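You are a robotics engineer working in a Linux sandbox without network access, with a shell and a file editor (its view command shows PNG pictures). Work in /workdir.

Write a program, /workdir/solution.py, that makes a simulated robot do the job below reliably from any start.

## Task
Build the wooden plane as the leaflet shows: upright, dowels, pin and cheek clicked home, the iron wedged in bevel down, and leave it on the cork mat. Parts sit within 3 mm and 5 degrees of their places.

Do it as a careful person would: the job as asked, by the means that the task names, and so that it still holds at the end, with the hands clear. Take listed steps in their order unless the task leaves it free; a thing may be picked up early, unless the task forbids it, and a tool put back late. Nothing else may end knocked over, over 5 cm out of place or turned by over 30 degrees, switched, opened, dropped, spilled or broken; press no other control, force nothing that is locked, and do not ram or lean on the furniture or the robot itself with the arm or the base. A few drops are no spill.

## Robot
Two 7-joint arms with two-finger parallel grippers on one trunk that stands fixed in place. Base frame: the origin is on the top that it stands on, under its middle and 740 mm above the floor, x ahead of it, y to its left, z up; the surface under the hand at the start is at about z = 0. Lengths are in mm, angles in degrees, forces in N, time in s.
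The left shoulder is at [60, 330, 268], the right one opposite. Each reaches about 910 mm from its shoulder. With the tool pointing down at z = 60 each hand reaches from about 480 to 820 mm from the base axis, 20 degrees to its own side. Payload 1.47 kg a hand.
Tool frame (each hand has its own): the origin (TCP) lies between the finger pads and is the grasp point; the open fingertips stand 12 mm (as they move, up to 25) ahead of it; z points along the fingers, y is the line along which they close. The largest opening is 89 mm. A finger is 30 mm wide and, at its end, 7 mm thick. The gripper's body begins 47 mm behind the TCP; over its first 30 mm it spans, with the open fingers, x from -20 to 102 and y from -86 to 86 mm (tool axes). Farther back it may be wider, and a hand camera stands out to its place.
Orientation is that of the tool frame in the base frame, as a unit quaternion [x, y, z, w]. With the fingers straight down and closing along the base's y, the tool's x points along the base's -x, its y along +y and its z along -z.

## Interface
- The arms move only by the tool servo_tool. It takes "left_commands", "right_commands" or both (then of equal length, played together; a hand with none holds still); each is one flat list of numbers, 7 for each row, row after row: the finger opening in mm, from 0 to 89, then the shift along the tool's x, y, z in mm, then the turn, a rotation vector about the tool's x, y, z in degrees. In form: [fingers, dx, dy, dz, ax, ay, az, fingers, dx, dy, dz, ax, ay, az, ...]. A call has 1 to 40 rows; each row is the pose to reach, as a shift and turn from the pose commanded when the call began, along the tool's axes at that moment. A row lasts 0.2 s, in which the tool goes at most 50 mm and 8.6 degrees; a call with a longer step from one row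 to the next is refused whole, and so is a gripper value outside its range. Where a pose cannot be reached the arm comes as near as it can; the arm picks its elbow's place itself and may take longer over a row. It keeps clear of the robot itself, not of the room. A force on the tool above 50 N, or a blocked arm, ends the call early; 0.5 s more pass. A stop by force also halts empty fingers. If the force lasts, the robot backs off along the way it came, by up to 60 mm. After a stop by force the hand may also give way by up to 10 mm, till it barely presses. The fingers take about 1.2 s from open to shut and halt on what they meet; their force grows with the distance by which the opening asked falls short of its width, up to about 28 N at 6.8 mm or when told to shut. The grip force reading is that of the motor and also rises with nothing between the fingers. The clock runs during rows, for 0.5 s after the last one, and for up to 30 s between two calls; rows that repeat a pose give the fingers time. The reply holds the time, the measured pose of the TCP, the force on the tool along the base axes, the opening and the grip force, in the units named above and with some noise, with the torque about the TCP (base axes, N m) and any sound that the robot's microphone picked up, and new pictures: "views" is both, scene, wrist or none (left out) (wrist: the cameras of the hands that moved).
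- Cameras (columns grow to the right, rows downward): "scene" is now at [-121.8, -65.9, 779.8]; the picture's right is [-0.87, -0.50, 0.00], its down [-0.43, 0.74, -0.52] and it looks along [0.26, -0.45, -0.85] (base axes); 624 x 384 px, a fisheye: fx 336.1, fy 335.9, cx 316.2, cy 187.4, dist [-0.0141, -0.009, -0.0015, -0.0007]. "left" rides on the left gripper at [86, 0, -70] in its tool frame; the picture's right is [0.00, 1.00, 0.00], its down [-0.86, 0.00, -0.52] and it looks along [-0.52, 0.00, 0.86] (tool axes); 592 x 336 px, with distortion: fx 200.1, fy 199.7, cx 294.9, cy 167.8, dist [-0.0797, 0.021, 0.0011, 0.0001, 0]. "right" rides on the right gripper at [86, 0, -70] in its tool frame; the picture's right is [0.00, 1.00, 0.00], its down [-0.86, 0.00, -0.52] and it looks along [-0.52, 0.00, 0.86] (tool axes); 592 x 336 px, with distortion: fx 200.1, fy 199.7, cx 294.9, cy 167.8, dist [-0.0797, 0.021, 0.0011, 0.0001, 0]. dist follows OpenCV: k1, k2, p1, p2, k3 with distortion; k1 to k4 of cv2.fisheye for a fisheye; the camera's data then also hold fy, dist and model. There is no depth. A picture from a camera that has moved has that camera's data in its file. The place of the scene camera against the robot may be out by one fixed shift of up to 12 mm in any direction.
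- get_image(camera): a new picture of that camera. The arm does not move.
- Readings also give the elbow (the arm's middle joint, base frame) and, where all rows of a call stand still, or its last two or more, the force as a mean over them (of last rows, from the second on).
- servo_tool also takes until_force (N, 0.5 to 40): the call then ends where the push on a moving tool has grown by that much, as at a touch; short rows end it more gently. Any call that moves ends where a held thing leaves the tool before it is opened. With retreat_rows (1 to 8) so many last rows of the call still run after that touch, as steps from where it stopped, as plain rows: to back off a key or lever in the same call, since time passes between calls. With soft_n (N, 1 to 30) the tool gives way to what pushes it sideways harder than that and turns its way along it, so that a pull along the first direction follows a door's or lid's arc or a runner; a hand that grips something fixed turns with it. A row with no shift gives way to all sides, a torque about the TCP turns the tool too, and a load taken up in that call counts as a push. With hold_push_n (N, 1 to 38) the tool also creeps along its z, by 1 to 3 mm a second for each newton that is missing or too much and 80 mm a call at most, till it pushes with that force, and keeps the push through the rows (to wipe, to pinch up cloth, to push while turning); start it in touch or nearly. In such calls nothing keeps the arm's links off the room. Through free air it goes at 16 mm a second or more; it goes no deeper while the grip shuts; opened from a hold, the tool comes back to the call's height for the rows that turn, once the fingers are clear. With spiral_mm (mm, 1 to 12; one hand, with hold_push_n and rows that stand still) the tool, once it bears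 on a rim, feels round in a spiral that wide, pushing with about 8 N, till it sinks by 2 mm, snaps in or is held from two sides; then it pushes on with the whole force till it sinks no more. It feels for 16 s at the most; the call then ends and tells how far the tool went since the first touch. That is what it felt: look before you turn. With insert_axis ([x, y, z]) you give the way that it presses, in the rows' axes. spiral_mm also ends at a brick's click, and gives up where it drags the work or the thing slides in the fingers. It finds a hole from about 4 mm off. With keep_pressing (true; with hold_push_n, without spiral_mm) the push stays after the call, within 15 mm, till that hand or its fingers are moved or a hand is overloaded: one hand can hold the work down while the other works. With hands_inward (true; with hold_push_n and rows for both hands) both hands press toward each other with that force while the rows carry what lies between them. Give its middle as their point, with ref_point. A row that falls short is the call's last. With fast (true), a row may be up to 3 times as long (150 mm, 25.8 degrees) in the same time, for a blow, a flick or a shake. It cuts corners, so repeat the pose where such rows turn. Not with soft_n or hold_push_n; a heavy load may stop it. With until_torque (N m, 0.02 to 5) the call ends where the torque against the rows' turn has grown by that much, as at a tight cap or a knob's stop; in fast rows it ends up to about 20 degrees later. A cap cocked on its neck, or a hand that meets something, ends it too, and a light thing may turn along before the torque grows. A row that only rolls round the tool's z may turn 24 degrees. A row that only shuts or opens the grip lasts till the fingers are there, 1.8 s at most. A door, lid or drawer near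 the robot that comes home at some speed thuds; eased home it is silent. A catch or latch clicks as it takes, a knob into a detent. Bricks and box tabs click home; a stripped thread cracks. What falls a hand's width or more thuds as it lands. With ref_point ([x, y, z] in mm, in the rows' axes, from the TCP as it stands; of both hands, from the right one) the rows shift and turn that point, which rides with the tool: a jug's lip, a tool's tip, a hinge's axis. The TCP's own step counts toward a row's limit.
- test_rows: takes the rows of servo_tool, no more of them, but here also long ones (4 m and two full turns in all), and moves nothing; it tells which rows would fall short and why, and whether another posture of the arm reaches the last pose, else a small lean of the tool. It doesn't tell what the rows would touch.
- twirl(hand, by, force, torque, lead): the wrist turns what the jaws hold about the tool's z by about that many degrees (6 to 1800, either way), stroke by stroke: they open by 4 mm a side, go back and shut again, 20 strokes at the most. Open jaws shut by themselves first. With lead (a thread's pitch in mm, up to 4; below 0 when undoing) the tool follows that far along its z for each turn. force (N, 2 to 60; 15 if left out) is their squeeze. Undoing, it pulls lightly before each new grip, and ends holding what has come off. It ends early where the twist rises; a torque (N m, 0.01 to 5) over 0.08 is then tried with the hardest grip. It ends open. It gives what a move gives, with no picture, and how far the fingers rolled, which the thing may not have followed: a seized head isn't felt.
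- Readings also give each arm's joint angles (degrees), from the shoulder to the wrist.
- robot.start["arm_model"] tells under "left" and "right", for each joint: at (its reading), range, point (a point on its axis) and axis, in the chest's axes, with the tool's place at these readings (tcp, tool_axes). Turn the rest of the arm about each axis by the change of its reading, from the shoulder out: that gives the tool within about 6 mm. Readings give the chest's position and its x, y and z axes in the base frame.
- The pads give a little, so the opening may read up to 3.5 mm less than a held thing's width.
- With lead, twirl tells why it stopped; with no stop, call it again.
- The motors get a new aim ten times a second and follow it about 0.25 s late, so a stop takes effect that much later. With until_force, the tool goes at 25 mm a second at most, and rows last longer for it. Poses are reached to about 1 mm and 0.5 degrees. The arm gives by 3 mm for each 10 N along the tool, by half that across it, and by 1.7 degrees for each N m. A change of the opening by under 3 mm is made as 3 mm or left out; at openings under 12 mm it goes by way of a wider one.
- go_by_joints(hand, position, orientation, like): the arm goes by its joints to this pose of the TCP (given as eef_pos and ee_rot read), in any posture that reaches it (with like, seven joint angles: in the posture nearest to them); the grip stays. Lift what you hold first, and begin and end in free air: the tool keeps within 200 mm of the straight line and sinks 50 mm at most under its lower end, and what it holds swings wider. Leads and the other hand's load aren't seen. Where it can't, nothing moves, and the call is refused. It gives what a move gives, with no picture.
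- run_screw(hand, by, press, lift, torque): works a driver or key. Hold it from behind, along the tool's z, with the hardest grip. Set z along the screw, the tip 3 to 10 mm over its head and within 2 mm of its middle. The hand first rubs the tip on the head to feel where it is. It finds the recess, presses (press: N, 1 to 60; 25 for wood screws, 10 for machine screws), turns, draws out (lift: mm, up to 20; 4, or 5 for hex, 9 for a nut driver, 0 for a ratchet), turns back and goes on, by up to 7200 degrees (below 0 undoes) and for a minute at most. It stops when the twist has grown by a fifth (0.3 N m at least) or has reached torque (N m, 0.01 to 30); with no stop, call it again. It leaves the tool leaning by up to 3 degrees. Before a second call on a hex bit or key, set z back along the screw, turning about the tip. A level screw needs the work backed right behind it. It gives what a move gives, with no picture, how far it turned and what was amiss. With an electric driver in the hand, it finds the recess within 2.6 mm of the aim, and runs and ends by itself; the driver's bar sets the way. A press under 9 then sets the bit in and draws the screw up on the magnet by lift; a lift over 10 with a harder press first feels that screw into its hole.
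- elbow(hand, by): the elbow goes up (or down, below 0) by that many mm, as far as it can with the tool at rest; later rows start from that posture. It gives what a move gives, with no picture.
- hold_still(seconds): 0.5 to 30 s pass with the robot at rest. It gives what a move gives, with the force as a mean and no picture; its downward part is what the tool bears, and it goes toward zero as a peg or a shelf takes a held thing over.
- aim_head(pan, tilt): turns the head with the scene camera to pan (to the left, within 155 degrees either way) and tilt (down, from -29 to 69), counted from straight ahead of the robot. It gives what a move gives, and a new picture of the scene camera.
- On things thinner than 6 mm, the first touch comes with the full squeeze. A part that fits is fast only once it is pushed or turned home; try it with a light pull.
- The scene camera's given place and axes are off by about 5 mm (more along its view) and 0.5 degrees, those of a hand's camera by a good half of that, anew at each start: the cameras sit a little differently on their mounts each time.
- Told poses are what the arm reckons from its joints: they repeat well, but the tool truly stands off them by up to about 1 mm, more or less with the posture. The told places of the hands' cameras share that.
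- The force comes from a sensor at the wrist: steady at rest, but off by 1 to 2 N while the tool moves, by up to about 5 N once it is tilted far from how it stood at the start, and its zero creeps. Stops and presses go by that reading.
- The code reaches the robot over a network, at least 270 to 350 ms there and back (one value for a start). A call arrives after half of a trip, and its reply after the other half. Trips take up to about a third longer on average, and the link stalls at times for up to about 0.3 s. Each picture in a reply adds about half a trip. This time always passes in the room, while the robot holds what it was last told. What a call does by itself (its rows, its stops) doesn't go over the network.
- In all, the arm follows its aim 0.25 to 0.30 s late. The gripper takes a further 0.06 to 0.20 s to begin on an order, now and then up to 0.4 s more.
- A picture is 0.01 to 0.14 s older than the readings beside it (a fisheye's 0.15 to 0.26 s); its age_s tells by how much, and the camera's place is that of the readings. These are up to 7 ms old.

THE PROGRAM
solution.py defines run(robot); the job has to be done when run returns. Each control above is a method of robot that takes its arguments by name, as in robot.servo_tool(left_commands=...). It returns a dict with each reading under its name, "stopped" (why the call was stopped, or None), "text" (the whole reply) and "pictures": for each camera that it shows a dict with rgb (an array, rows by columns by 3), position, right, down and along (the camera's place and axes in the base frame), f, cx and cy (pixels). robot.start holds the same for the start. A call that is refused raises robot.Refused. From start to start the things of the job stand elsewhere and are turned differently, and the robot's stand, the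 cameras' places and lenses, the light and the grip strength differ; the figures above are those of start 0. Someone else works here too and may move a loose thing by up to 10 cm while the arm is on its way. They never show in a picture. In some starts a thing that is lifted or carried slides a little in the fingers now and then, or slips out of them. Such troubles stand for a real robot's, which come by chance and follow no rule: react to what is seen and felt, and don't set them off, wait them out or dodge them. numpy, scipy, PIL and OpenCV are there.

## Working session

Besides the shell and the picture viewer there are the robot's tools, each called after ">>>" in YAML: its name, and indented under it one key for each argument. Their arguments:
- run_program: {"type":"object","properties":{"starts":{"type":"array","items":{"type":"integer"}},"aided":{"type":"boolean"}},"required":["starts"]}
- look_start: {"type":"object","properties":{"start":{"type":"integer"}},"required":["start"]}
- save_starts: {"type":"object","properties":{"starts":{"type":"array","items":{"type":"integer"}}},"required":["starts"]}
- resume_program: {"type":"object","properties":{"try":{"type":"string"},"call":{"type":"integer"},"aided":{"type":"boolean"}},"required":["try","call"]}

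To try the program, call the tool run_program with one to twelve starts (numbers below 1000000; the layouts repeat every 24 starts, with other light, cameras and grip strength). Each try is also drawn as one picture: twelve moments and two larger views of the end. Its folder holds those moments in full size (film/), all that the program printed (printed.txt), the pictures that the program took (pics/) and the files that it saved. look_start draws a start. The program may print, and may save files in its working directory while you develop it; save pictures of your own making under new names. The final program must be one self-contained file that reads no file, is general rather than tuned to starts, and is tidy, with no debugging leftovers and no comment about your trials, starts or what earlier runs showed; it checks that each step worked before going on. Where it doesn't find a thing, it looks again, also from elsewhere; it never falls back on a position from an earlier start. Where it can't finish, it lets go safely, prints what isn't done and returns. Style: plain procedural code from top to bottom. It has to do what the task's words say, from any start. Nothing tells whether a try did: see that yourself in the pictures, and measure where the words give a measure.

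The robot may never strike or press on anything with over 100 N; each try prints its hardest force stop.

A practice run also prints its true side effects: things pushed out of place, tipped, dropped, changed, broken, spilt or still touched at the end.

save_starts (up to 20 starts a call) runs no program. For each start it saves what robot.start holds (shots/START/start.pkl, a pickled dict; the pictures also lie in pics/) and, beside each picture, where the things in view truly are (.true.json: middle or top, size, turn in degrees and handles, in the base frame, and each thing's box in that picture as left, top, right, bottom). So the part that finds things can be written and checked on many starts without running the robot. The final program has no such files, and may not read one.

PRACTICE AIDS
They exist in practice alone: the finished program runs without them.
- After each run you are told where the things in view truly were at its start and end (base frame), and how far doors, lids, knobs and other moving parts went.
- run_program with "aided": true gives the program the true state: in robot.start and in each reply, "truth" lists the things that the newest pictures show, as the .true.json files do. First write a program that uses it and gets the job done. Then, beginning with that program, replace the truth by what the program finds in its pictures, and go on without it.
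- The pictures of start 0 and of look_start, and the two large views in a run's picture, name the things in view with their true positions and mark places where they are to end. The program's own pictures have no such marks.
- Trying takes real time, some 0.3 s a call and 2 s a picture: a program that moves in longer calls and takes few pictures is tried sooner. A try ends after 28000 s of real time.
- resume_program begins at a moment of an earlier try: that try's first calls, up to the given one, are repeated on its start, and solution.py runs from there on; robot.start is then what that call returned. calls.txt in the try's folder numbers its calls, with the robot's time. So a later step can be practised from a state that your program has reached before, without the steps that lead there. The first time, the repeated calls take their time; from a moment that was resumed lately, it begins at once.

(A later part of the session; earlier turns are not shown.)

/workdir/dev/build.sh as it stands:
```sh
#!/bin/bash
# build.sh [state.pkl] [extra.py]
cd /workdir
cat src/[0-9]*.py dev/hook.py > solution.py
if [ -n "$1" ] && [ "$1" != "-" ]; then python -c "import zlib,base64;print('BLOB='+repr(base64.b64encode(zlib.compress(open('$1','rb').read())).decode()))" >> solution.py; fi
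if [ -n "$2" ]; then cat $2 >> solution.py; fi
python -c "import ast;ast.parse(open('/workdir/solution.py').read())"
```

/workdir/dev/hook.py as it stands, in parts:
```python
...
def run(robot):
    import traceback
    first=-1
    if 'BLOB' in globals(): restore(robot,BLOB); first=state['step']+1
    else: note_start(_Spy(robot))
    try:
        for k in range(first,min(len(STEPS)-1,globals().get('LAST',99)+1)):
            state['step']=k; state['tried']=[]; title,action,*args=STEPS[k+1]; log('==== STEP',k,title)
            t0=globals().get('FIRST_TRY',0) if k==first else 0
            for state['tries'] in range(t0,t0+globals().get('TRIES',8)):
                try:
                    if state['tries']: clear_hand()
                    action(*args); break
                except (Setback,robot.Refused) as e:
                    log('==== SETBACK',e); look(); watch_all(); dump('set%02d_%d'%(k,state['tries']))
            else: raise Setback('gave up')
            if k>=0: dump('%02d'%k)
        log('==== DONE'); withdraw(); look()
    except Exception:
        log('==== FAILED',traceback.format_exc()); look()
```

>>> run_program:
  starts: [252,253,254,255,256,257,258,259,260,261,262,263]

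```text
start 252: the program ran to its end; ended at 828 s after 409 calls; force stops 0; side effects: none; picture: runs/076_start252/film.png
truly, at the start (base frame, mm): cork mat top [165.0, -330.0, 4.0], turned -90.0 degrees; cherry plane cheek middle [200.0, -341.0, 9.0], turned -84.0 degrees; heel block middle [159.0, -123.0, 20.0], turned -84.0 degrees; toe block middle [1.0, -148.0, 20.0], turned -110.0 degrees; thick plane iron middle [225.0, -541.0, 18.0], turned -73.0 degrees; plane wedge middle [159.0, -562.0, 21.0], turned -73.0 degrees; plane dowel middle [241.0, -38.0, 36.0], turned -93.0 degrees; plane dowel middle [239.0, -72.0, 36.0], turned -93.0 degrees; plane dowel middle [236.0, -140.0, 36.0], turned -93.0 degrees; plane dowel middle [234.0, -174.0, 36.0], turned -93.0 degrees; brass cross pin middle [237.0, -106.0, 36.0], turned -93.0 degrees; walnut plane cheek middle [21.0, -584.0, 5.0], turned -76.0 degrees; wooden plane leaflet middle [461.0, -220.0, 133.0], turned -77.0 degrees; ribbed rest middle [192.0, -551.0, 8.0], turned -73.0 degrees; dowel block middle [237.0, -106.0, 12.0], turned -93.0 degrees; raised panel middle [225.0, 108.0, 9.0], turned -90.0 degrees
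truly, at the end (base frame, mm): cork mat top [165.0, -330.0, 4.0], turned -90.0 degrees; cherry plane cheek middle [277.0, -332.0, 30.0], turned -90.0 degrees; heel block middle [252.0, -294.0, 30.0], turned -90.0 degrees; toe block middle [252.0, -393.0, 30.0], turned -90.0 degrees; thick plane iron middle [252.0, -312.0, 46.0], turned -90.0 degrees; plane wedge middle [253.0, -317.0, 52.0], turned -90.0 degrees; plane dowel middle [251.0, -260.0, 28.0], turned -90.0 degrees; brass cross pin middle [251.0, -338.0, 39.0], turned -90.0 degrees; walnut plane cheek middle [228.0, -332.0, 30.0], turned -90.0 degrees; wooden plane leaflet middle [461.0, -220.0, 133.0], turned -77.0 degrees; dowel block middle [238.0, -106.0, 12.0], turned -93.0 degrees; ribbed rest middle [192.0, -551.0, 8.0], turned -73.0 degrees; panelled door leaflet middle [479.0, 420.0, 133.0], turned -90.0 degrees; raised panel middle [225.0, 200.0, 9.0], turned -90.0 degrees; raised panel middle [225.0, 108.0, 9.0], turned -90.0 degrees
The plane is built.

start 253: the program ran to its end; ended at 728 s after 376 calls; force stops 0; side effects: none; picture: runs/076_start253/film.png
truly, at the start (base frame, mm): cork mat top [165.0, -330.0, 4.0], turned -90.0 degrees; cherry plane cheek middle [201.0, -338.0, 9.0], turned -90.0 degrees; heel block middle [191.0, -128.0, 20.0], turned -91.0 degrees; toe block middle [88.0, -105.0, 20.0], turned -75.0 degrees; thick plane iron middle [277.0, -573.0, 18.0], turned -111.0 degrees; plane wedge middle [212.0, -548.0, 21.0], turned -111.0 degrees; plane dowel middle [263.0, -23.0, 36.0], turned -84.0 degrees; plane dowel middle [266.0, -57.0, 36.0], turned -84.0 degrees; plane dowel middle [273.0, -125.0, 36.0], turned -84.0 degrees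; plane dowel middle [276.0, -158.0, 36.0], turned -84.0 degrees; brass cross pin middle [270.0, -91.0, 36.0], turned -84.0 degrees; walnut plane cheek middle [4.0, -565.0, 5.0], turned -102.0 degrees; wooden plane leaflet middle [475.0, -253.0, 133.0], turned -90.0 degrees; dowel block middle [270.0, -91.0, 12.0], turned -84.0 degrees; ribbed rest middle [245.0, -561.0, 8.0], turned -111.0 degrees; raised panel middle [225.0, 108.0, 9.0], turned -90.0 degrees
truly, at the end (base frame, mm): cork mat top [165.0, -330.0, 4.0], turned -90.0 degrees; cherry plane cheek middle [277.0, -332.0, 30.0], turned -91.0 degrees; heel block middle [253.0, -293.0, 30.0], turned -91.0 degrees; toe block middle [251.0, -392.0, 30.0], turned -91.0 degrees; thick plane iron middle [253.0, -312.0, 46.0], turned -92.0 degrees; plane wedge middle [254.0, -317.0, 52.0], turned -91.0 degrees; plane dowel middle [253.0, -259.0, 28.0], turned -91.0 degrees; plane dowel middle [252.0, -305.0, 20.0], turned -91.0 degrees; plane dowel middle [250.0, -385.0, 18.0], turned -91.0 degrees; plane dowel middle [249.0, -407.0, 34.0], turned -91.0 degrees; brass cross pin middle [251.0, -338.0, 39.0], turned -91.0 degrees; walnut plane cheek middle [228.0, -330.0, 30.0], turned -91.0 degrees; wooden plane leaflet middle [475.0, -253.0, 133.0], turned -90.0 degrees; dowel block middle [270.0, -91.0, 12.0], turned -84.0 degrees; ribbed rest middle [245.0, -561.0, 8.0], turned -111.0 degrees; panelled door leaflet middle [479.0, 420.0, 133.0], turned -90.0 degrees
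The plane is built.

start 254: the program ran to its end; ended at 1060 s after 510 calls; force stops 0; side effects: none; picture: runs/076_start254/film.png
truly, at the start (base frame, mm): cork mat top [165.0, -330.0, 4.0], turned -90.0 degrees; cherry plane cheek middle [187.0, -329.0, 9.0], turned -98.0 degrees; heel block middle [166.0, -74.0, 20.0], turned -69.0 degrees; toe block middle [31.0, -143.0, 20.0], turned -113.0 degrees; thick plane iron middle [219.0, -569.0, 18.0], turned -86.0 degrees; plane wedge middle [149.0, -574.0, 21.0], turned -86.0 degrees; plane dowel middle [253.0, -39.0, 36.0], turned -73.0 degrees; plane dowel middle [263.0, -71.0, 36.0], turned -73.0 degrees; plane dowel middle [283.0, -136.0, 36.0], turned -73.0 degrees; plane dowel middle [293.0, -169.0, 36.0], turned -73.0 degrees; brass cross pin middle [273.0, -104.0, 36.0], turned -73.0 degrees; walnut plane cheek middle [38.0, -569.0, 5.0], turned -100.0 degrees; wooden plane leaflet middle [448.0, -228.0, 133.0], turned -88.0 degrees; ribbed rest middle [184.0, -571.0, 8.0], turned -86.0 degrees; dowel block middle [273.0, -104.0, 12.0], turned -73.0 degrees; raised panel middle [225.0, 108.0, 9.0], turned -90.0 degrees
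truly, at the end (base frame, mm): cork mat top [165.0, -330.0, 4.0], turned -90.0 degrees; cherry plane cheek middle [275.0, -337.0, 30.0], turned -91.0 degrees; heel block middle [251.0, -298.0, 30.0], turned -91.0 degrees; toe block middle [250.0, -397.0, 30.0], turned -91.0 degrees; thick plane iron middle [251.0, -316.0, 46.0], turned -91.0 degrees; plane wedge middle [251.0, -322.0, 51.0], turned -91.0 degrees; brass cross pin middle [249.0, -343.0, 39.0], turned -91.0 degrees; walnut plane cheek middle [226.0, -336.0, 30.0], turned -91.0 degrees; wooden plane leaflet middle [448.0, -228.0, 133.0], turned -88.0 degrees; dowel block middle [272.0, -104.0, 12.0], turned -73.0 degrees; ribbed rest middle [181.0, -572.0, 8.0], turned -86.0 degrees; panelled door leaflet middle [479.0, 420.0, 133.0], turned -90.0 degrees; raised panel middle [225.0, 200.0, 9.0], turned -90.0 degrees; raised panel middle [225.0, 108.0, 9.0], turned -90.0 degrees
Could not wedge the iron in: it does not stay in its place.
Could not wedge the iron in: it does not stay in its place.
Could not wedge the iron in: it does not stay in its place.
The plane is built.

start 255: the program ran to its end; ended at 947 s after 444 calls; force stops 0; side effects: none; picture: runs/076_start255/film.png
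truly, at the start (base frame, mm): cork mat top [165.0, -330.0, 4.0], turned -90.0 degrees; cherry plane cheek middle [216.0, -337.0, 9.0], turned -91.0 degrees; heel block middle [156.0, -82.0, 20.0], turned -100.0 degrees; toe block middle [48.0, -126.0, 20.0], turned -64.0 degrees; thick plane iron middle [233.0, -602.0, 18.0], turned -119.0 degrees; plane wedge middle [171.0, -568.0, 21.0], turned -119.0 degrees; plane dowel middle [255.0, -1.0, 36.0], turned -90.0 degrees; plane dowel middle [255.0, -35.0, 36.0], turned -90.0 degrees; plane dowel middle [255.0, -103.0, 36.0], turned -90.0 degrees; plane dowel middle [255.0, -137.0, 36.0], turned -90.0 degrees; brass cross pin middle [255.0, -69.0, 36.0], turned -90.0 degrees; walnut plane cheek middle [-9.0, -564.0, 5.0], turned -86.0 degrees; wooden plane leaflet middle [468.0, -262.0, 133.0], turned -87.0 degrees; dowel block middle [255.0, -69.0, 12.0], turned -90.0 degrees; ribbed rest middle [202.0, -585.0, 8.0], turned -119.0 degrees; raised panel middle [225.0, 108.0, 9.0], turned -90.0 degrees
truly, at the end (base frame, mm): cork mat top [165.0, -330.0, 4.0], turned -90.0 degrees; cherry plane cheek middle [277.0, -334.0, 30.0], turned -90.0 degrees; heel block middle [253.0, -295.0, 30.0], turned -90.0 degrees; toe block middle [252.0, -395.0, 30.0], turned -90.0 degrees; thick plane iron middle [253.0, -314.0, 46.0], turned -90.0 degrees; plane wedge middle [253.0, -319.0, 51.0], turned -90.0 degrees; plane dowel middle [251.0, -261.0, 28.0], turned -90.0 degrees; plane dowel middle [251.0, -307.0, 20.0], turned -90.0 degrees; plane dowel middle [251.0, -387.0, 18.0], turned 90.0 degrees; plane dowel middle [251.0, -409.0, 34.0], turned -90.0 degrees; brass cross pin middle [251.0, -340.0, 39.0], turned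 -90.0 degrees; walnut plane cheek middle [228.0, -333.0, 30.0], turned -90.0 degrees; wooden plane leaflet middle [468.0, -262.0, 133.0], turned -87.0 degrees; dowel block middle [255.0, -68.0, 12.0], turned -90.0 degrees; ribbed rest middle [202.0, -585.0, 8.0], turned -119.0 degrees; panelled door leaflet middle [479.0, 420.0, 133.0], turned -90.0 degrees
Could not click in the second dowel: the part slipped out of the fingers.
The plane is built.

start 256: the program ran to its end; ended at 775 s after 369 calls; force stops 0; side effects: none; picture: runs/076_start256/film.png
truly, at the start (base frame, mm): cork mat top [165.0, -330.0, 4.0], turned -90.0 degrees; cherry plane cheek middle [213.0, -336.0, 9.0], turned -95.0 degrees; heel block middle [172.0, -92.0, 20.0], turned -78.0 degrees; toe block middle [39.0, -109.0, 20.0], turned -115.0 degrees; thick plane iron middle [229.0, -575.0, 18.0], turned -70.0 degrees; plane wedge middle [163.0, -598.0, 21.0], turned -70.0 degrees; plane dowel middle [261.0, -15.0, 36.0], turned -87.0 degrees; plane dowel middle [263.0, -49.0, 36.0], turned -87.0 degrees; plane dowel middle [267.0, -117.0, 36.0], turned -87.0 degrees; plane dowel middle [269.0, -151.0, 36.0], turned -87.0 degrees; brass cross pin middle [265.0, -83.0, 36.0], turned -87.0 degrees; walnut plane cheek middle [8.0, -561.0, 5.0], turned -79.0 degrees; dowel block middle [265.0, -83.0, 12.0], turned -87.0 degrees; wooden plane leaflet middle [444.0, -347.0, 133.0], turned -85.0 degrees; ribbed rest middle [196.0, -587.0, 8.0], turned -70.0 degrees; raised panel middle [225.0, 108.0, 9.0], turned -90.0 degrees
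truly, at the end (base frame, mm): cork mat top [165.0, -330.0, 4.0], turned -90.0 degrees; cherry plane cheek middle [277.0, -334.0, 30.0], turned -90.0 degrees; heel block middle [252.0, -296.0, 30.0], turned -90.0 degrees; toe block middle [253.0, -395.0, 30.0], turned -90.0 degrees; thick plane iron middle [251.0, -314.0, 46.0], turned -90.0 degrees; plane wedge middle [252.0, -319.0, 52.0], turned -89.0 degrees; plane dowel middle [251.0, -262.0, 28.0], turned -90.0 degrees; plane dowel middle [251.0, -308.0, 20.0], turned -90.0 degrees; plane dowel middle [251.0, -388.0, 18.0], turned -90.0 degrees; plane dowel middle [251.0, -410.0, 34.0], turned -90.0 degrees; brass cross pin middle [251.0, -341.0, 39.0], turned -90.0 degrees; walnut plane cheek middle [228.0, -334.0, 30.0], turned -90.0 degrees; wooden plane leaflet middle [444.0, -347.0, 133.0], turned -85.0 degrees; dowel block middle [264.0, -83.0, 12.0], turned -87.0 degrees; ribbed rest middle [199.0, -586.0, 8.0], turned -70.0 degrees; panelled door leaflet middle [479.0, 420.0, 133.0], turned -90.0 degrees
The plane is built.

start 257: the program ran to its end; ended at 736 s after 350 calls; force stops 0; side effects: none; picture: runs/076_start257/film.png
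truly, at the start (base frame, mm): cork mat top [165.0, -330.0, 4.0], turned -90.0 degrees; cherry plane cheek middle [176.0, -333.0, 9.0], turned -91.0 degrees; heel block middle [151.0, -97.0, 20.0], turned -85.0 degrees; toe block middle [50.0, -145.0, 20.0], turned -71.0 degrees; thick plane iron middle [254.0, -583.0, 18.0], turned -86.0 degrees; plane wedge middle [184.0, -587.0, 21.0], turned -86.0 degrees; plane dowel middle [290.0, -5.0, 36.0], turned -94.0 degrees; plane dowel middle [288.0, -39.0, 36.0], turned -94.0 degrees; plane dowel middle [283.0, -106.0, 36.0], turned -94.0 degrees; plane dowel middle [281.0, -140.0, 36.0], turned -94.0 degrees; brass cross pin middle [286.0, -73.0, 36.0], turned -94.0 degrees; walnut plane cheek middle [95.0, -604.0, 5.0], turned -90.0 degrees; dowel block middle [286.0, -73.0, 12.0], turned -94.0 degrees; ribbed rest middle [219.0, -585.0, 8.0], turned -86.0 degrees; raised panel middle [225.0, 108.0, 9.0], turned -90.0 degrees; wooden plane leaflet middle [465.0, -400.0, 133.0], turned -105.0 degrees
truly, at the end (base frame, mm): cork mat top [165.0, -330.0, 4.0], turned -90.0 degrees; cherry plane cheek middle [278.0, -333.0, 30.0], turned -90.0 degrees; heel block middle [253.0, -295.0, 30.0], turned -90.0 degrees; toe block middle [254.0, -394.0, 30.0], turned -90.0 degrees; thick plane iron middle [253.0, -314.0, 46.0], turned -90.0 degrees; plane wedge middle [253.0, -319.0, 51.0], turned -90.0 degrees; brass cross pin middle [252.0, -340.0, 39.0], turned -90.0 degrees; walnut plane cheek middle [229.0, -333.0, 30.0], turned -90.0 degrees; wooden plane leaflet middle [465.0, -400.0, 133.0], turned -105.0 degrees; dowel block middle [285.0, -73.0, 12.0], turned -94.0 degrees; ribbed rest middle [220.0, -585.0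, 8.0], turned -86.0 degrees; panelled door leaflet middle [479.0, 420.0, 133.0], turned -90.0 degrees; raised panel middle [225.0, 200.0, 9.0], turned -90.0 degrees; raised panel middle [225.0, 108.0, 9.0], turned -90.0 degrees
The plane is built.

start 258: the program ran to its end; ended at 1011 s after 475 calls; force stops 0; side effects: none; picture: runs/076_start258/film.png
truly, at the start (base frame, mm): cork mat top [165.0, -330.0, 4.0], turned -90.0 degrees; cherry plane cheek middle [217.0, -320.0, 9.0], turned -86.0 degrees; heel block middle [145.0, -77.0, 20.0], turned -97.0 degrees; toe block middle [4.0, -153.0, 20.0], turned -106.0 degrees; thick plane iron middle [266.0, -576.0, 18.0], turned -67.0 degrees; plane wedge middle [202.0, -604.0, 21.0], turned -67.0 degrees; plane dowel middle [238.0, -40.0, 36.0], turned -83.0 degrees; plane dowel middle [242.0, -74.0, 36.0], turned -83.0 degrees; plane dowel middle [250.0, -141.0, 36.0], turned -83.0 degrees; plane dowel middle [255.0, -175.0, 36.0], turned -83.0 degrees; brass cross pin middle [246.0, -107.0, 36.0], turned -83.0 degrees; walnut plane cheek middle [64.0, -616.0, 5.0], turned -72.0 degrees; wooden plane leaflet middle [476.0, -197.0, 133.0], turned -87.0 degrees; ribbed rest middle [234.0, -590.0, 8.0], turned -67.0 degrees; dowel block middle [246.0, -107.0, 12.0], turned -83.0 degrees; raised panel middle [225.0, 108.0, 9.0], turned -90.0 degrees
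truly, at the end (base frame, mm): cork mat top [165.0, -330.0, 4.0], turned -90.0 degrees; cherry plane cheek middle [277.0, -334.0, 30.0], turned -91.0 degrees; heel block middle [253.0, -296.0, 30.0], turned -91.0 degrees; toe block middle [252.0, -395.0, 30.0], turned -91.0 degrees; thick plane iron middle [254.0, -315.0, 46.0], turned -91.0 degrees; plane wedge middle [253.0, -318.0, 53.0], turned -90.0 degrees; plane dowel middle [252.0, -262.0, 28.0], turned -91.0 degrees; plane dowel middle [251.0, -308.0, 20.0], turned -91.0 degrees; plane dowel middle [250.0, -388.0, 18.0], turned -91.0 degrees; plane dowel middle [250.0, -410.0, 34.0], turned 89.0 degrees; brass cross pin middle [251.0, -341.0, 39.0], turned -91.0 degrees; walnut plane cheek middle [228.0, -334.0, 30.0], turned -91.0 degrees; wooden plane leaflet middle [476.0, -197.0, 133.0], turned -87.0 degrees; dowel block middle [246.0, -108.0, 12.0], turned -83.0 degrees; ribbed rest middle [234.0, -590.0, 8.0], turned -67.0 degrees; panelled door leaflet middle [479.0, 420.0, 133.0], turned -90.0 degrees
Could not click in the second dowel: the part slipped out of the fingers.
Could not fit the heel block: the part slipped out of the fingers.
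Could not fit the toe block: the part has slid in the fingers.
Could not wedge the iron in: the part has slid in the fingers.
The plane is built.

start 259: the program ran to its end; ended at 780 s after 389 calls; force stops 0; side effects: none; picture: runs/076_start259/film.png
truly, at the start (base frame, mm): cork mat top [165.0, -330.0, 4.0], turned -90.0 degrees; cherry plane cheek middle [204.0, -331.0, 9.0], turned -103.0 degrees; heel block middle [175.0, -110.0, 20.0], turned -68.0 degrees; toe block middle [57.0, -132.0, 20.0], turned -83.0 degrees; thick plane iron middle [267.0, -596.0, 18.0], turned -93.0 degrees; plane wedge middle [197.0, -593.0, 21.0], turned -93.0 degrees; plane dowel middle [269.0, -34.0, 36.0], turned -88.0 degrees; plane dowel middle [271.0, -68.0, 36.0], turned -88.0 degrees; plane dowel middle [273.0, -136.0, 36.0], turned -88.0 degrees; plane dowel middle [274.0, -170.0, 36.0], turned -88.0 degrees; brass cross pin middle [272.0, -102.0, 36.0], turned -88.0 degrees; walnut plane cheek middle [90.0, -577.0, 5.0], turned -83.0 degrees; dowel block middle [272.0, -102.0, 12.0], turned -88.0 degrees; wooden plane leaflet middle [456.0, -329.0, 133.0], turned -101.0 degrees; ribbed rest middle [232.0, -595.0, 8.0], turned -93.0 degrees; raised panel middle [225.0, 108.0, 9.0], turned -90.0 degrees
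truly, at the end (base frame, mm): cork mat top [165.0, -330.0, 4.0], turned -90.0 degrees; cherry plane cheek middle [276.0, -337.0, 30.0], turned -90.0 degrees; heel block middle [252.0, -299.0, 30.0], turned -90.0 degrees; toe block middle [252.0, -398.0, 30.0], turned -90.0 degrees; thick plane iron middle [252.0, -318.0, 46.0], turned -90.0 degrees; plane wedge middle [251.0, -323.0, 52.0], turned -89.0 degrees; brass cross pin middle [250.0, -344.0, 39.0], turned -90.0 degrees; walnut plane cheek middle [227.0, -337.0, 30.0], turned -90.0 degrees; wooden plane leaflet middle [456.0, -329.0, 133.0], turned -101.0 degrees; dowel block middle [272.0, -102.0, 12.0], turned -88.0 degrees; ribbed rest middle [232.0, -595.0, 8.0], turned -93.0 degrees; panelled door leaflet middle [479.0, 420.0, 133.0], turned -90.0 degrees; raised panel middle [225.0, 200.0, 9.0], turned -90.0 degrees; raised panel middle [225.0, 108.0, 9.0], turned -90.0 degrees
Could not fit the toe block: the fingers did not close on the part.
The plane is built.

start 260: the program ran to its end; ended at 773 s after 399 calls; force stops 0; side effects: none; picture: runs/076_start260/film.png
truly, at the start (base frame, mm): cork mat top [165.0, -330.0, 4.0], turned -90.0 degrees; cherry plane cheek middle [223.0, -337.0, 9.0], turned -90.0 degrees; heel block middle [142.0, -88.0, 20.0], turned -80.0 degrees; toe block middle [46.0, -113.0, 20.0], turned -73.0 degrees; thick plane iron middle [240.0, -545.0, 18.0], turned -69.0 degrees; plane wedge middle [175.0, -570.0, 21.0], turned -69.0 degrees; plane dowel middle [218.0, 8.0, 36.0], turned -81.0 degrees; plane dowel middle [223.0, -26.0, 36.0], turned -81.0 degrees; plane dowel middle [234.0, -93.0, 36.0], turned -81.0 degrees;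 plane dowel middle [239.0, -126.0, 36.0], turned -81.0 degrees; brass cross pin middle [228.0, -59.0, 36.0], turned -81.0 degrees; walnut plane cheek middle [6.0, -558.0, 5.0], turned -103.0 degrees; ribbed rest middle [208.0, -557.0, 8.0], turned -69.0 degrees; dowel block middle [228.0, -59.0, 12.0], turned -81.0 degrees; raised panel middle [225.0, 108.0, 9.0], turned -90.0 degrees; wooden plane leaflet middle [467.0, -374.0, 133.0], turned -106.0 degrees
truly, at the end (base frame, mm): cork mat top [165.0, -330.0, 4.0], turned -90.0 degrees; cherry plane cheek middle [277.0, -333.0, 30.0], turned -90.0 degrees; heel block middle [253.0, -295.0, 30.0], turned -90.0 degrees; toe block middle [253.0, -394.0, 30.0], turned -90.0 degrees; thick plane iron middle [253.0, -313.0, 46.0], turned -90.0 degrees; plane wedge middle [254.0, -318.0, 52.0], turned -90.0 degrees; plane dowel middle [251.0, -387.0, 19.0], turned -90.0 degrees; plane dowel middle [251.0, -408.0, 35.0], turned -90.0 degrees; brass cross pin middle [251.0, -339.0, 39.0], turned -90.0 degrees; walnut plane cheek middle [228.0, -332.0, 30.0], turned -90.0 degrees; wooden plane leaflet middle [467.0, -374.0, 133.0], turned -106.0 degrees; ribbed rest middle [208.0, -557.0, 8.0], turned -69.0 degrees; dowel block middle [228.0, -59.0, 12.0], turned -81.0 degrees; panelled door leaflet middle [479.0, 420.0, 133.0], turned -90.0 degrees; raised panel middle [225.0, 200.0, 9.0], turned -90.0 degrees; raised panel middle [225.0, 108.0, 9.0], turned -90.0 degrees
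Could not fit the toe block: the fingers did not close on the part.
The plane is built.

start 261: the program ran to its end; ended at 780 s after 385 calls; force stops 0; side effects: none; picture: runs/076_start261/film.png
truly, at the start (base frame, mm): cork mat top [165.0, -330.0, 4.0], turned -90.0 degrees; cherry plane cheek middle [178.0, -329.0, 9.0], turned -92.0 degrees; heel block middle [197.0, -131.0, 20.0], turned -91.0 degrees; toe block middle [70.0, -97.0, 20.0], turned -102.0 degrees; thick plane iron middle [254.0, -536.0, 18.0], turned -66.0 degrees; plane wedge middle [190.0, -565.0, 21.0], turned -66.0 degrees; plane dowel middle [265.0, -35.0, 36.0], turned -86.0 degrees; plane dowel middle [267.0, -69.0, 36.0], turned -86.0 degrees; plane dowel middle [272.0, -137.0, 36.0], turned -86.0 degrees; plane dowel middle [274.0, -171.0, 36.0], turned -86.0 degrees; brass cross pin middle [270.0, -103.0, 36.0], turned -86.0 degrees; walnut plane cheek middle [10.0, -573.0, 5.0], turned -98.0 degrees; dowel block middle [270.0, -103.0, 12.0], turned -86.0 degrees; ribbed rest middle [222.0, -551.0, 8.0], turned -66.0 degrees; wooden plane leaflet middle [433.0, -317.0, 133.0], turned -91.0 degrees; raised panel middle [225.0, 108.0, 9.0], turned -90.0 degrees
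truly, at the end (base frame, mm): cork mat top [165.0, -330.0, 4.0], turned -90.0 degrees; cherry plane cheek middle [280.0, -334.0, 30.0], turned -90.0 degrees; heel block middle [255.0, -296.0, 30.0], turned -90.0 degrees; toe block middle [255.0, -395.0, 30.0], turned -90.0 degrees; thick plane iron middle [256.0, -314.0, 46.0], turned -90.0 degrees; plane wedge middle [256.0, -319.0, 52.0], turned -91.0 degrees; brass cross pin middle [253.0, -340.0, 39.0], turned -90.0 degrees; walnut plane cheek middle [230.0, -333.0, 30.0], turned -90.0 degrees; wooden plane leaflet middle [433.0, -317.0, 133.0], turned -91.0 degrees; dowel block middle [270.0, -104.0, 12.0], turned -86.0 degrees; ribbed rest middle [222.0, -551.0, 8.0], turned -66.0 degrees; panelled door leaflet middle [479.0, 420.0, 133.0], turned -90.0 degrees; raised panel middle [225.0, 200.0, 9.0], turned -90.0 degrees; raised panel middle [225.0, 108.0, 9.0], turned -90.0 degrees
Could not fit the toe block: the fingers did not close on the part.
The plane is built.

start 262: the program ran to its end; ended at 1611 s after 718 calls; force stops 0; side effects: none; picture: runs/076_start262/film.png
truly, at the start (base frame, mm): cork mat top [165.0, -330.0, 4.0], turned -90.0 degrees; cherry plane cheek middle [187.0, -323.0, 9.0], turned -98.0 degrees; heel block middle [150.0, -118.0, 20.0], turned -75.0 degrees; toe block middle [20.0, -103.0, 20.0], turned -91.0 degrees; thick plane iron middle [231.0, -547.0, 18.0], turned -92.0 degrees; plane wedge middle [161.0, -545.0, 21.0], turned -92.0 degrees; plane dowel middle [258.0, -44.0, 36.0], turned -90.0 degrees; brass cross pin middle [258.0, -112.0, 36.0], turned -90.0 degrees; walnut plane cheek middle [41.0, -612.0, 5.0], turned -85.0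 degrees; wooden plane leaflet middle [451.0, -292.0, 133.0], turned -96.0 degrees; dowel block middle [258.0, -112.0, 12.0], turned -90.0 degrees; raised panel middle [225.0, 108.0, 9.0], turned -90.0 degrees; ribbed rest middle [196.0, -546.0, 8.0], turned -92.0 degrees; raised panel middle [225.0, 200.0, 9.0], turned -90.0 degrees
truly, at the end (base frame, mm): cork mat top [165.0, -330.0, 4.0], turned -90.0 degrees; cherry plane cheek middle [277.0, -335.0, 30.0], turned -89.0 degrees; heel block middle [252.0, -297.0, 30.0], turned -89.0 degrees; toe block middle [253.0, -396.0, 30.0], turned -89.0 degrees; thick plane iron middle [252.0, -315.0, 46.0], turned -90.0 degrees; plane wedge middle [254.0, -321.0, 51.0], turned -89.0 degrees; brass cross pin middle [251.0, -342.0, 39.0], turned -89.0 degrees; walnut plane cheek middle [228.0, -335.0, 30.0], turned -89.0 degrees; wooden plane leaflet middle [467.0, -292.0, 133.0], turned -93.0 degrees; dowel block middle [259.0, -112.0, 12.0], turned -89.0 degrees; ribbed rest middle [198.0, -546.0, 8.0], turned -92.0 degrees; panelled door leaflet middle [479.0, 420.0, 133.0], turned -90.0 degrees; raised panel middle [225.0, 200.0, 9.0], turned -90.0 degrees; raised panel middle [225.0, 108.0, 9.0], turned -90.0 degrees
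Could not click in the first dowel: the part slipped out of the fingers.
Could not click in the first dowel: the fingers met something on their way down.
Could not click in the first dowel: the fingers met something on their way down.
Could not click in the first dowel: the fingers met something on their way down.
Could not click in the first dowel: the part slipped out of the fingers.
Could not click in the first dowel: the hand was kept from a pose.
Could not click in the first dowel: the part slipped out of the fingers.
Could not fit the heel block: the part slipped out of the fingers.
Could not roll the body upright: the body did not roll onto its sole.
The plane is built.

start 263: the program ran to its end; ended at 940 s after 442 calls; force stops 0; side effects: none; picture: runs/076_start263/film.png
truly, at the start (base frame, mm): cork mat top [165.0, -330.0, 4.0], turned -90.0 degrees; cherry plane cheek middle [206.0, -334.0, 9.0], turned -70.0 degrees; heel block middle [174.0, -80.0, 20.0], turned -57.0 degrees; toe block middle [5.0, -154.0, 20.0], turned -85.0 degrees; thick plane iron middle [278.0, -521.0, 18.0], turned -78.0 degrees; plane wedge middle [209.0, -536.0, 21.0], turned -78.0 degrees; plane dowel middle [266.0, -28.0, 36.0], turned -90.0 degrees; plane dowel middle [266.0, -62.0, 36.0], turned -90.0 degrees; plane dowel middle [265.0, -130.0, 36.0], turned -90.0 degrees; plane dowel middle [265.0, -164.0, 36.0], turned -90.0 degrees; brass cross pin middle [265.0, -96.0, 36.0], turned -90.0 degrees; walnut plane cheek middle [88.0, -603.0, 5.0], turned -82.0 degrees; wooden plane leaflet middle [418.0, -220.0, 133.0], turned -87.0 degrees; dowel block middle [265.0, -96.0, 12.0], turned -90.0 degrees; ribbed rest middle [243.0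, -529.0, 8.0], turned -78.0 degrees; raised panel middle [225.0, 108.0, 9.0], turned -90.0 degrees
truly, at the end (base frame, mm): cork mat top [165.0, -330.0, 4.0], turned -90.0 degrees; cherry plane cheek middle [279.0, -331.0, 30.0], turned -90.0 degrees; heel block middle [254.0, -293.0, 30.0], turned -90.0 degrees; toe block middle [253.0, -393.0, 30.0], turned -90.0 degrees; thick plane iron middle [255.0, -312.0, 46.0], turned -90.0 degrees; plane wedge middle [255.0, -317.0, 52.0], turned -90.0 degrees; plane dowel middle [253.0, -259.0, 28.0], turned -90.0 degrees; plane dowel middle [253.0, -305.0, 20.0], turned 90.0 degrees; plane dowel middle [252.0, -385.0, 18.0], turned -90.0 degrees; plane dowel middle [252.0, -407.0, 34.0], turned 90.0 degrees; brass cross pin middle [252.0, -338.0, 39.0], turned 90.0 degrees; walnut plane cheek middle [229.0, -331.0, 30.0], turned -90.0 degrees; wooden plane leaflet middle [418.0, -220.0, 133.0], turned -87.0 degrees; ribbed rest middle [244.0, -529.0, 8.0], turned -78.0 degrees; dowel block middle [270.0, -96.0, 12.0], turned -90.0 degrees; panelled door leaflet middle [479.0, 420.0, 133.0], turned -90.0 degrees
Could not put in the iron: the part has slid in the fingers.
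Could not put in the iron: the part has slid in the fingers.
The plane is built.
```

```bash
cd /workdir; for d in runs/076*; do echo "$d: $(cat $d/printed.txt | tr '\n' ' ')"; done
```

```text
runs/076_start252: The plane is built. 
runs/076_start253: The plane is built. 
runs/076_start254: Could not wedge the iron in: it does not stay in its place. Could not wedge the iron in: it does not stay in its place. Could not wedge the iron in: it does not stay in its place. The plane is built. 
runs/076_start255: Could not click in the second dowel: the part slipped out of the fingers. The plane is built. 
runs/076_start256: The plane is built. 
runs/076_start257: The plane is built. 
runs/076_start258: Could not click in the second dowel: the part slipped out of the fingers. Could not fit the heel block: the part slipped out of the fingers. Could not fit the toe block: the part has slid in the fingers. Could not wedge the iron in: the part has slid in the fingers. The plane is built. 
runs/076_start259: Could not fit the toe block: the fingers did not close on the part. The plane is built. 
runs/076_start260: Could not fit the toe block: the fingers did not close on the part. The plane is built. 
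runs/076_start261: Could not fit the toe block: the fingers did not close on the part. The plane is built. 
runs/076_start262: Could not click in the first dowel: the part slipped out of the fingers. Could not click in the first dowel: the fingers met something on their way down. Could not click in the first dowel: the fingers met something on their way down. Could not click in the first dowel: the fingers met something on their way down. Could not click in the first dowel: the part slipped out of the fingers. Could not click in the first dowel: the hand was kept from a pose. Could not click in the first dowel: the part slipped out of the fingers. Could not fit the heel block: the part slipped out of the fingers. Could not roll the body upright: the body did not roll onto its sole. The plane is built. 
runs/076_start263: Could not put in the iron: the part has slid in the fingers. Could not put in the iron: the part has slid in the fingers. The plane is built. 
```

```bash
cd /workdir; ls runs/076_start254 runs/076_start254/pics | tail -8; ls runs/076_start254/pics | wc -l; tail -5 runs/076_start254/calls.txt | cut -c1-250; cat runs/076_start254/pics/$(ls runs/076_start254/pics | grep json | tail -1) | head -c 600; echo; sed -n 30,45p runs/076_start262/calls.txt | cut -c1-200; cat src/55_rod.py src/57_loose.py
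```

```text
547_right.json
547_right.png
548_right.json
548_right.png
556_right.json
556_right.png
557_right.json
557_right.png
182
506 1048.4 s servo_tool
507 1050.3 s servo_tool
508 1051.8 s servo_tool
509 1053.7 s servo_tool
510 1059.8 s servo_tool
{"position": [249.9, -327.9, 258.9], "right": [0.9997, -0.0244, 0.0025], "down": [-0.023, -0.9675, -0.2517], "along": [0.0086, 0.2516, -0.9678], "f": 200.1, "cx": 294.9, "cy": 167.8, "fy": 199.7, "dist": [-0.0797, 0.021, 0.0011, 0.0001, 0], "model": "radial", "age_s": 0.106}
30 76.0 s servo_tool
31 81.1 s servo_tool
32 83.1 s servo_tool
33 84.8 s servo_tool
34 87.3 s servo_tool
35 89.9 s servo_tool
36 91.4 s servo_tool
37 93.3 s servo_tool
38 95.8 s servo_tool
39 96.9 s test_rows
40 97.2 s test_rows
41 105.8 s servo_tool
42 106.2 s test_rows
43 106.5 s get_image
44 107.5 s test_rows
45 114.7 s servo_tool


# ---------------------------------------------------------------- a rod that has left the fingers

def rod_solid(number):
    name, radius = ("pin", 5) if number == 4 else ("dowel", 4)
    return name, prism(ring(radius, 16), 0, ROD)


def placed_solids(apart_from=None):
    """The solids, in the base frame, of the body, the block with its rods, the rest and the parts that wait."""
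    body, block = "upright" if "upright" in state["at"] else "body", state["at"]["block"]
    things = [(state["at"][body], shape_of(body)[0]), (block, shape_of("block")[0])]
    things += [(block @ shift(SLOTS[number], 0, 8), [rod_solid(number)]) for number in state["in block"]]
    others = {"heel", "toe", "walnut", *BLADES} - {apart_from, *dict(state["built"])}
    things += [(pose, shape_of(name)[0]) for name in sorted(others) for pose in places_of(name)[:1]]
    sites = [state["sites"][name] for name in BLADES if name in state["sites"]]
    sites += [pose for name in BLADES if name not in state["sites"] for pose in places_of(name)[:1]]
    things += [(pose, [("rest", corners) for corners in HALF_REST]) for pose in sites if pose[2, 3] > REST_TOP - 1]
    return [(name, apply(pose, corners)) for pose, solids in things for name, corners in solids]


def depth_in(corners, points):
    """How deep each of the points lies in a convex solid; below 0 outside of it."""
    planes = ConvexHull(corners).equations
    return -(points @ planes[:, :3].T + planes[:, 3]).max(-1)


def streaks(picture, name):
    """For each pixel, how much it looks like part of a thin thing of the named tint."""
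    narrow, wide = (cv2.morphologyEx(likeness(picture, name), cv2.MORPH_OPEN,
                                     cv2.getStructuringElement(cv2.MORPH_ELLIPSE, (size, size))) for size in (3, 19))
    return np.clip((narrow - wide) / (1 - 0.7 * wide), 0, 1)


def along_axis(middle, axis):
    """The pose of a rod with this middle and axis: its origin is at the lower end and its y is level."""
    axis = axis if axis[2] >= 0 else -axis
    return (flat(*middle, np.degrees(np.arctan2(axis[1], axis[0]))) @ turn(y=np.degrees(np.arccos(min(axis[2], 1.0))))
            @ shift(0, 0, -ROD / 2))


def rod_in(pictures, number, near):
    """The pose of a loose rod that pictures from several sides show round a point, or None."""
    if len(pictures) < 2:
        return None
    name, solids = rod_solid(number)[0], placed_solids()
    for corners in [corners for other, corners in solids if other == name]:
        pictures = [masked(picture, corners) for picture in pictures]
    sharp = [streaks(picture, name) for picture in pictures]
    soft = [cv2.GaussianBlur(streak, (0, 0), 2.5) for streak in sharp]

    def seen(maps, points):
        """The maps' values at the points, and where they are in view."""
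        pixels = [project(picture, points) for picture in pictures]
        return (np.array([sample(values, at) for values, at in zip(maps, pixels)]),
                np.array([sample(picture["clear"], at) > 0.9 for picture, at in zip(pictures, pixels)]))

    def agreed(points):
        values, clear = seen(sharp, points)
        return np.where(clear, values, 1).min(0) * (clear.sum(0) >= 2) * (points[..., 2] > 0)

    def score_of(middles, axis):
        """A standing rod's foot lies in shade, so less of it has to be seen."""
        along = middles[:, None] + np.linspace(-26, 26, 14)[:, None] * axis
        return agreed(along).mean(1) * (1.35 if abs(axis[2]) > 0.99 else 1)

    space = np.vstack([plane_grid(shift(near[0], near[1], z), 140, 140, 2.5) for z in np.arange(4, 64, 4)])
    points = space[agreed(space) > 0.5]
    points = points[room_at(points) > np.where(points[:, 2] > 14, 10, 2)]
    points = points[np.all([depth_in(corners, points) < -2.5 for _, corners in solids], axis=0)]
    points = points[::len(points) // 1500 + 1]
    if len(points) == 0:
        return None
    axes = np.array([(turn(z=yaw) @ turn(y=tilt))[:3, 2] for tilt in range(0, 91, 10)
                     for yaw in np.linspace(0, 360, int(36 * np.sin(np.radians(tilt))) + 1, endpoint=False)])
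    scores = np.array([score_of(points, axis) for axis in axes])
    axis, point = np.unravel_index(scores.argmax(), scores.shape)
    line, wider = np.r_[points[point], 20 * axes[axis]], np.arange(-37.0, 38.0)[:, None]
    weights = seen(soft, line[:3] + wider * axes[axis])[1] * np.sign(ROD / 2 - np.abs(wider.T))
    line = minimize(lambda line: -np.sum(seen(soft, line[:3] + wider * unit(line[3:]))[0] * weights), line,
                    method="Nelder-Mead", options={"initial_simplex": line + np.vstack([np.zeros(6), 2 * np.eye(6)])}).x
    score = (scores.max() + score_of(line[None, :3], unit(line[3:]))[0]) / 2
    log("      rod", line[:3], unit(line[3:]), "%.2f" % score)
    return along_axis(line[:3], unit(line[3:])) if score > 0.72 else None


def views_round(point, height):
    """Pictures of a point of the table from up to three sides."""
    x, y = point[:2] - COLUMN
    bearing, radius = np.degrees(np.arctan2(y, x)), np.clip(np.hypot(x, y), 190, 420)
    views = [polar(bearing, radius, height, yaw, -10) for yaw in (-70, 0, 70)]
    return [look() for view in views if room_at(apply(view, hand_corners(89))).min() > 3 and travel(view)]


def seek(finder, which, middle, places, height):
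    """Looks round each place in turn, then all over the table, till the finder gives a loose part's pose."""
    state["opening"] = 89
    for place in places + [polar(bearing, 260, 0) for bearing in (0, 35, -35, 70, -70, 100)]:
        pose = finder(views_round(place[:3, 3], height), which, place[:3, 3])
        if pose is not None:
            point = apply(pose, middle)
            far = np.linalg.norm((point - place[:3, 3])[:2]) > 80
            closer = finder(views_round(point, height), which, point) if far else None
            return pose if closer is None else closer
    return None


def tops_of_things(apart_from=None):
    """Points all over the tops of the things among which a part may have fallen."""
    solids = [corners for _, corners in placed_solids(apart_from)] + [apply(state["at"]["mat"], MAT)]
    return np.vstack([inner_points(cv2.convexHull(corners[:, :2].astype(np.float32))[:, 0], corners[:, 2].max(), 0)
                      for corners in solids])


def free_of(tops, tools, opening, floor=25):
    """Those of the tool poses in which the hand meets neither these tops nor the table; its body stays above floor."""
    half, tip, corners = opening / 2, tip_ahead(opening), hand_corners(opening)
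    body, finger = corners[corners[:, 2] < 0], [(half, tip), (half + 8, tip), (half, -47), (half + 25, -47)]
    hand = [body] + [[(x, side * y, z) for x in (-17, 17) for y, z in finger] for side in (-1, 1)]
    hand += [state["held"]["corners"]] if state["held"] else []
    return [tool for tool in tools if apply(tool, body)[:, 2].min() > floor and apply(tool, corners)[:, 2].min() > -3
            and all(depth_in(part, apply(inverse(raised(tool, 2.5)), tops)).max() < 0 for part in hand)]


# ---------------------------------------------------------------- a larger part that has left the fingers

def patch_maps(picture, name):
    """Where large patches have the thing's tint, and how far each pixel lies from their rims (4 where unseen)."""
    disc, clear = cv2.getStructuringElement(cv2.MORPH_ELLIPSE, (5, 5)), (picture["clear"] > 0.9).astype(np.uint8)
    patch = (cv2.medianBlur(likeness(picture, name), 5) > 0.75).astype(np.uint8)
    patch = cv2.morphologyEx(cv2.morphologyEx(patch, cv2.MORPH_OPEN, disc), cv2.MORPH_CLOSE, disc, iterations=2)
    rim = (cv2.dilate(patch, np.ones((3, 3), np.uint8)) - patch) * clear
    distance = np.minimum(cv2.distanceTransform(1 - rim, cv2.DIST_L2, 3), 10)
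    return np.where(clear, patch, 0.6).astype(np.float32), np.where(clear, distance, 4).astype(np.float32)


def outline_misfit(pictures, maps, corners):
    """For each set of a convex solid's corners, how many pixels its outline lies off the patches on average."""
    misfit = np.maximum(-corners[..., 2].min(1) - 1, 0)
    for picture, (patch, distance) in zip(pictures, maps):
        pixels = project(picture, corners)
        hull = np.take_along_axis(pixels, (pixels @ ring(1, 24).T).argmax(1)[..., None], 1)
        sides = np.roll(hull, -1, 1) - hull
        lengths = np.linalg.norm(sides, axis=-1)
        off = np.mean([sample(distance - 4, hull + sides * along) + 4 for along in (0.1, 0.37, 0.63, 0.9)], 0)
        bare = 0.4 - sample(patch - 0.6, 0.7 * hull + 0.3 * pixels.mean(1, keepdims=True))
        misfit += ((off * lengths).sum(1) / (lengths.sum(1) + 1e-6) + 6 * bare.mean(1)) / len(pictures)
    return misfit


def tumbled_pose(pictures, name, near):
    """The pose of a part that may lie any way round, from pictures of several sides round a point, or None."""
    if len(pictures) < 2:
        return None
    corners, chance = shape_of(name)[0][0][1], np.random.default_rng(0)
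    for other, solid in placed_solids(name):
        if TINTS.get(other) == TINTS.get(name) and other in WOOD:
            pictures = [masked(picture, solid) for picture in pictures]
    maps, middle = [patch_maps(picture, name) for picture in pictures], corners.mean(0)
    space = np.vstack([plane_grid(shift(near[0], near[1], z), 200, 200, 4) for z in np.arange(2, 100, 5)])
    votes = np.array([sample(patch, project(picture, space)) for picture, (patch, _) in zip(pictures, maps)])
    points = space[(votes.min(0) > 0.5) & (votes.max(0) > 0.9)]
    points = points[room_at(points) > 5]
    if len(points) == 0:
        return None

    def judged(places, turns):
        misfit = outline_misfit(pictures, maps, places[:, None] + (corners - middle) @ turns.inv().as_matrix())
        return misfit + 10 * (turns.as_matrix()[:, 2, 2] < 0) * (name not in ("heel", "toe"))

    places, turns = chance.choice(points, 20000), Rotation.random(20000, chance)
    best = np.argsort(judged(places, turns))[:200]
    for size in np.geomspace(1, 0.03, 40):
        parents, steps = np.repeat(best, 10), size * np.tile(np.linspace(0, 1, 10), len(best))[:, None]
        places = places[parents] + 12 * steps * chance.normal(size=(len(parents), 3))
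        turns = Rotation.from_rotvec(0.4 * steps * chance.normal(size=(len(parents), 3))) * turns[parents]
        misfits = judged(places, turns)
        best = misfits.reshape(-1, 10).argmin(1) + 10 * np.arange(len(best))
    starts = []
    for k in best[np.argsort(misfits[best])]:
        start = shift(*places[k]) @ turn(*turns[k].as_rotvec(degrees=True))
        if len(starts) < 10 and all(max(apart(start, other)) > 15 for other in starts):
            starts.append(start)
    solids = [(name, corners)]
    pose, fitting = best_fit(fit_outline(pictures, solids, start @ shift(*-middle), True) for start in starts)
    log("      tumbled", name, apply(pose, middle), "yaw %d tilt %d share %.2f" % (yaw_of(pose), np.degrees(np.arccos(min(pose[2, 2], 1))), fitting), truth_of(name, pose))
    if name == "iron":
        pose = max((pose, pose @ turn(z=180)), key=lambda way: sum(stamp_darkness(view, way) for view in pictures))
    if pose[2, 2] > 0.95:
        feet = (0, MAT_TOP, MAT_TOP + WOOD[name]["seat"] if name in WOOD else REST_TOP)
        levels = [flat(*apply(pose, middle)[:2], foot, yaw_of(pose)) @ shift(*-middle[:2], 0) for foot in feet]
        level = best_fit(fit_outline(pictures, solids, start) for start in levels)
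        log("      level", level[0][:3, 3], "%.2f" % level[1])
        pose, fitting = level if level[1] > fitting - 0.06 else (pose, fitting)
    return pose if fitting > 0.55 and room_at(apply(pose, [middle]))[0] > 8 else None
```

```bash
cd /workdir; dev/build.sh; sed -i -E '/^\s*look\(\); watch\(\)$/d; s/; look\(\); watch_all\(\)/; watch_all()/' solution.py; python -c "import ast;ast.parse(open('/workdir/solution.py').read())"
```

```text
(no output)
```

>>> run_program:
  starts: [254,262]
  aided: true

```text
start 254: the program ran to its end; ended at 760 s after 372 calls; force stops 0; side effects: none; picture: runs/077_start254/film.png
truly, at the start (base frame, mm): cork mat top [165.0, -330.0, 4.0], turned -90.0 degrees; cherry plane cheek middle [187.0, -329.0, 9.0], turned -98.0 degrees; heel block middle [166.0, -74.0, 20.0], turned -69.0 degrees; toe block middle [31.0, -143.0, 20.0], turned -113.0 degrees; thick plane iron middle [219.0, -569.0, 18.0], turned -86.0 degrees; plane wedge middle [149.0, -574.0, 21.0], turned -86.0 degrees; plane dowel middle [253.0, -39.0, 36.0], turned -73.0 degrees; plane dowel middle [263.0, -71.0, 36.0], turned -73.0 degrees; plane dowel middle [283.0, -136.0, 36.0], turned -73.0 degrees; plane dowel middle [293.0, -169.0, 36.0], turned -73.0 degrees; brass cross pin middle [273.0, -104.0, 36.0], turned -73.0 degrees; walnut plane cheek middle [38.0, -569.0, 5.0], turned -100.0 degrees; wooden plane leaflet middle [448.0, -228.0, 133.0], turned -88.0 degrees; ribbed rest middle [184.0, -571.0, 8.0], turned -86.0 degrees; dowel block middle [273.0, -104.0, 12.0], turned -73.0 degrees; raised panel middle [225.0, 108.0, 9.0], turned -90.0 degrees
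truly, at the end (base frame, mm): cork mat top [165.0, -330.0, 4.0], turned -90.0 degrees; cherry plane cheek middle [275.0, -332.0, 30.0], turned -90.0 degrees; heel block middle [250.0, -294.0, 30.0], turned -90.0 degrees; toe block middle [250.0, -393.0, 30.0], turned -90.0 degrees; thick plane iron middle [249.0, -312.0, 46.0], turned -90.0 degrees; plane wedge middle [251.0, -317.0, 52.0], turned -91.0 degrees; brass cross pin middle [249.0, -338.0, 39.0], turned -90.0 degrees; walnut plane cheek middle [226.0, -331.0, 30.0], turned -90.0 degrees; wooden plane leaflet middle [448.0, -228.0, 133.0], turned -88.0 degrees; dowel block middle [270.0, -105.0, 12.0], turned -73.0 degrees; ribbed rest middle [180.0, -572.0, 8.0], turned -86.0 degrees; panelled door leaflet middle [479.0, 420.0, 133.0], turned -90.0 degrees; raised panel middle [225.0, 200.0, 9.0], turned -90.0 degrees; raised panel middle [225.0, 108.0, 9.0], turned -90.0 degrees

start 262: the program ran to its end; ended at 904 s after 416 calls; force stops 0; side effects: none; picture: runs/077_start262/film.png
truly, at the start (base frame, mm): cork mat top [165.0, -330.0, 4.0], turned -90.0 degrees; cherry plane cheek middle [187.0, -323.0, 9.0], turned -98.0 degrees; heel block middle [150.0, -118.0, 20.0], turned -75.0 degrees; toe block middle [20.0, -103.0, 20.0], turned -91.0 degrees; thick plane iron middle [231.0, -547.0, 18.0], turned -92.0 degrees; plane wedge middle [161.0, -545.0, 21.0], turned -92.0 degrees; plane dowel middle [258.0, -44.0, 36.0], turned -90.0 degrees; brass cross pin middle [258.0, -112.0, 36.0], turned -90.0 degrees; walnut plane cheek middle [41.0, -612.0, 5.0], turned -85.0 degrees; wooden plane leaflet middle [451.0, -292.0, 133.0], turned -96.0 degrees; dowel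 block middle [258.0, -112.0, 12.0], turned -90.0 degrees; raised panel middle [225.0, 108.0, 9.0], turned -90.0 degrees; ribbed rest middle [196.0, -546.0, 8.0], turned -92.0 degrees; raised panel middle [225.0, 200.0, 9.0], turned -90.0 degrees
truly, at the end (base frame, mm): cork mat top [165.0, -330.0, 4.0], turned -90.0 degrees; cherry plane cheek middle [276.0, -333.0, 30.0], turned -90.0 degrees; heel block middle [251.0, -295.0, 30.0], turned -90.0 degrees; toe block middle [252.0, -394.0, 30.0], turned -90.0 degrees; thick plane iron middle [252.0, -313.0, 46.0], turned -90.0 degrees; plane wedge middle [251.0, -319.0, 51.0], turned -90.0 degrees; brass cross pin middle [250.0, -340.0, 39.0], turned -90.0 degrees; walnut plane cheek middle [227.0, -333.0, 30.0], turned -90.0 degrees; wooden plane leaflet middle [451.0, -292.0, 133.0], turned -96.0 degrees; dowel block middle [258.0, -112.0, 12.0], turned -90.0 degrees; ribbed rest middle [197.0, -546.0, 8.0], turned -92.0 degrees; panelled door leaflet middle [479.0, 420.0, 133.0], turned -90.0 degrees; raised panel middle [225.0, 200.0, 9.0], turned -90.0 degrees; raised panel middle [225.0, 108.0, 9.0], turned -90.0 degrees
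```

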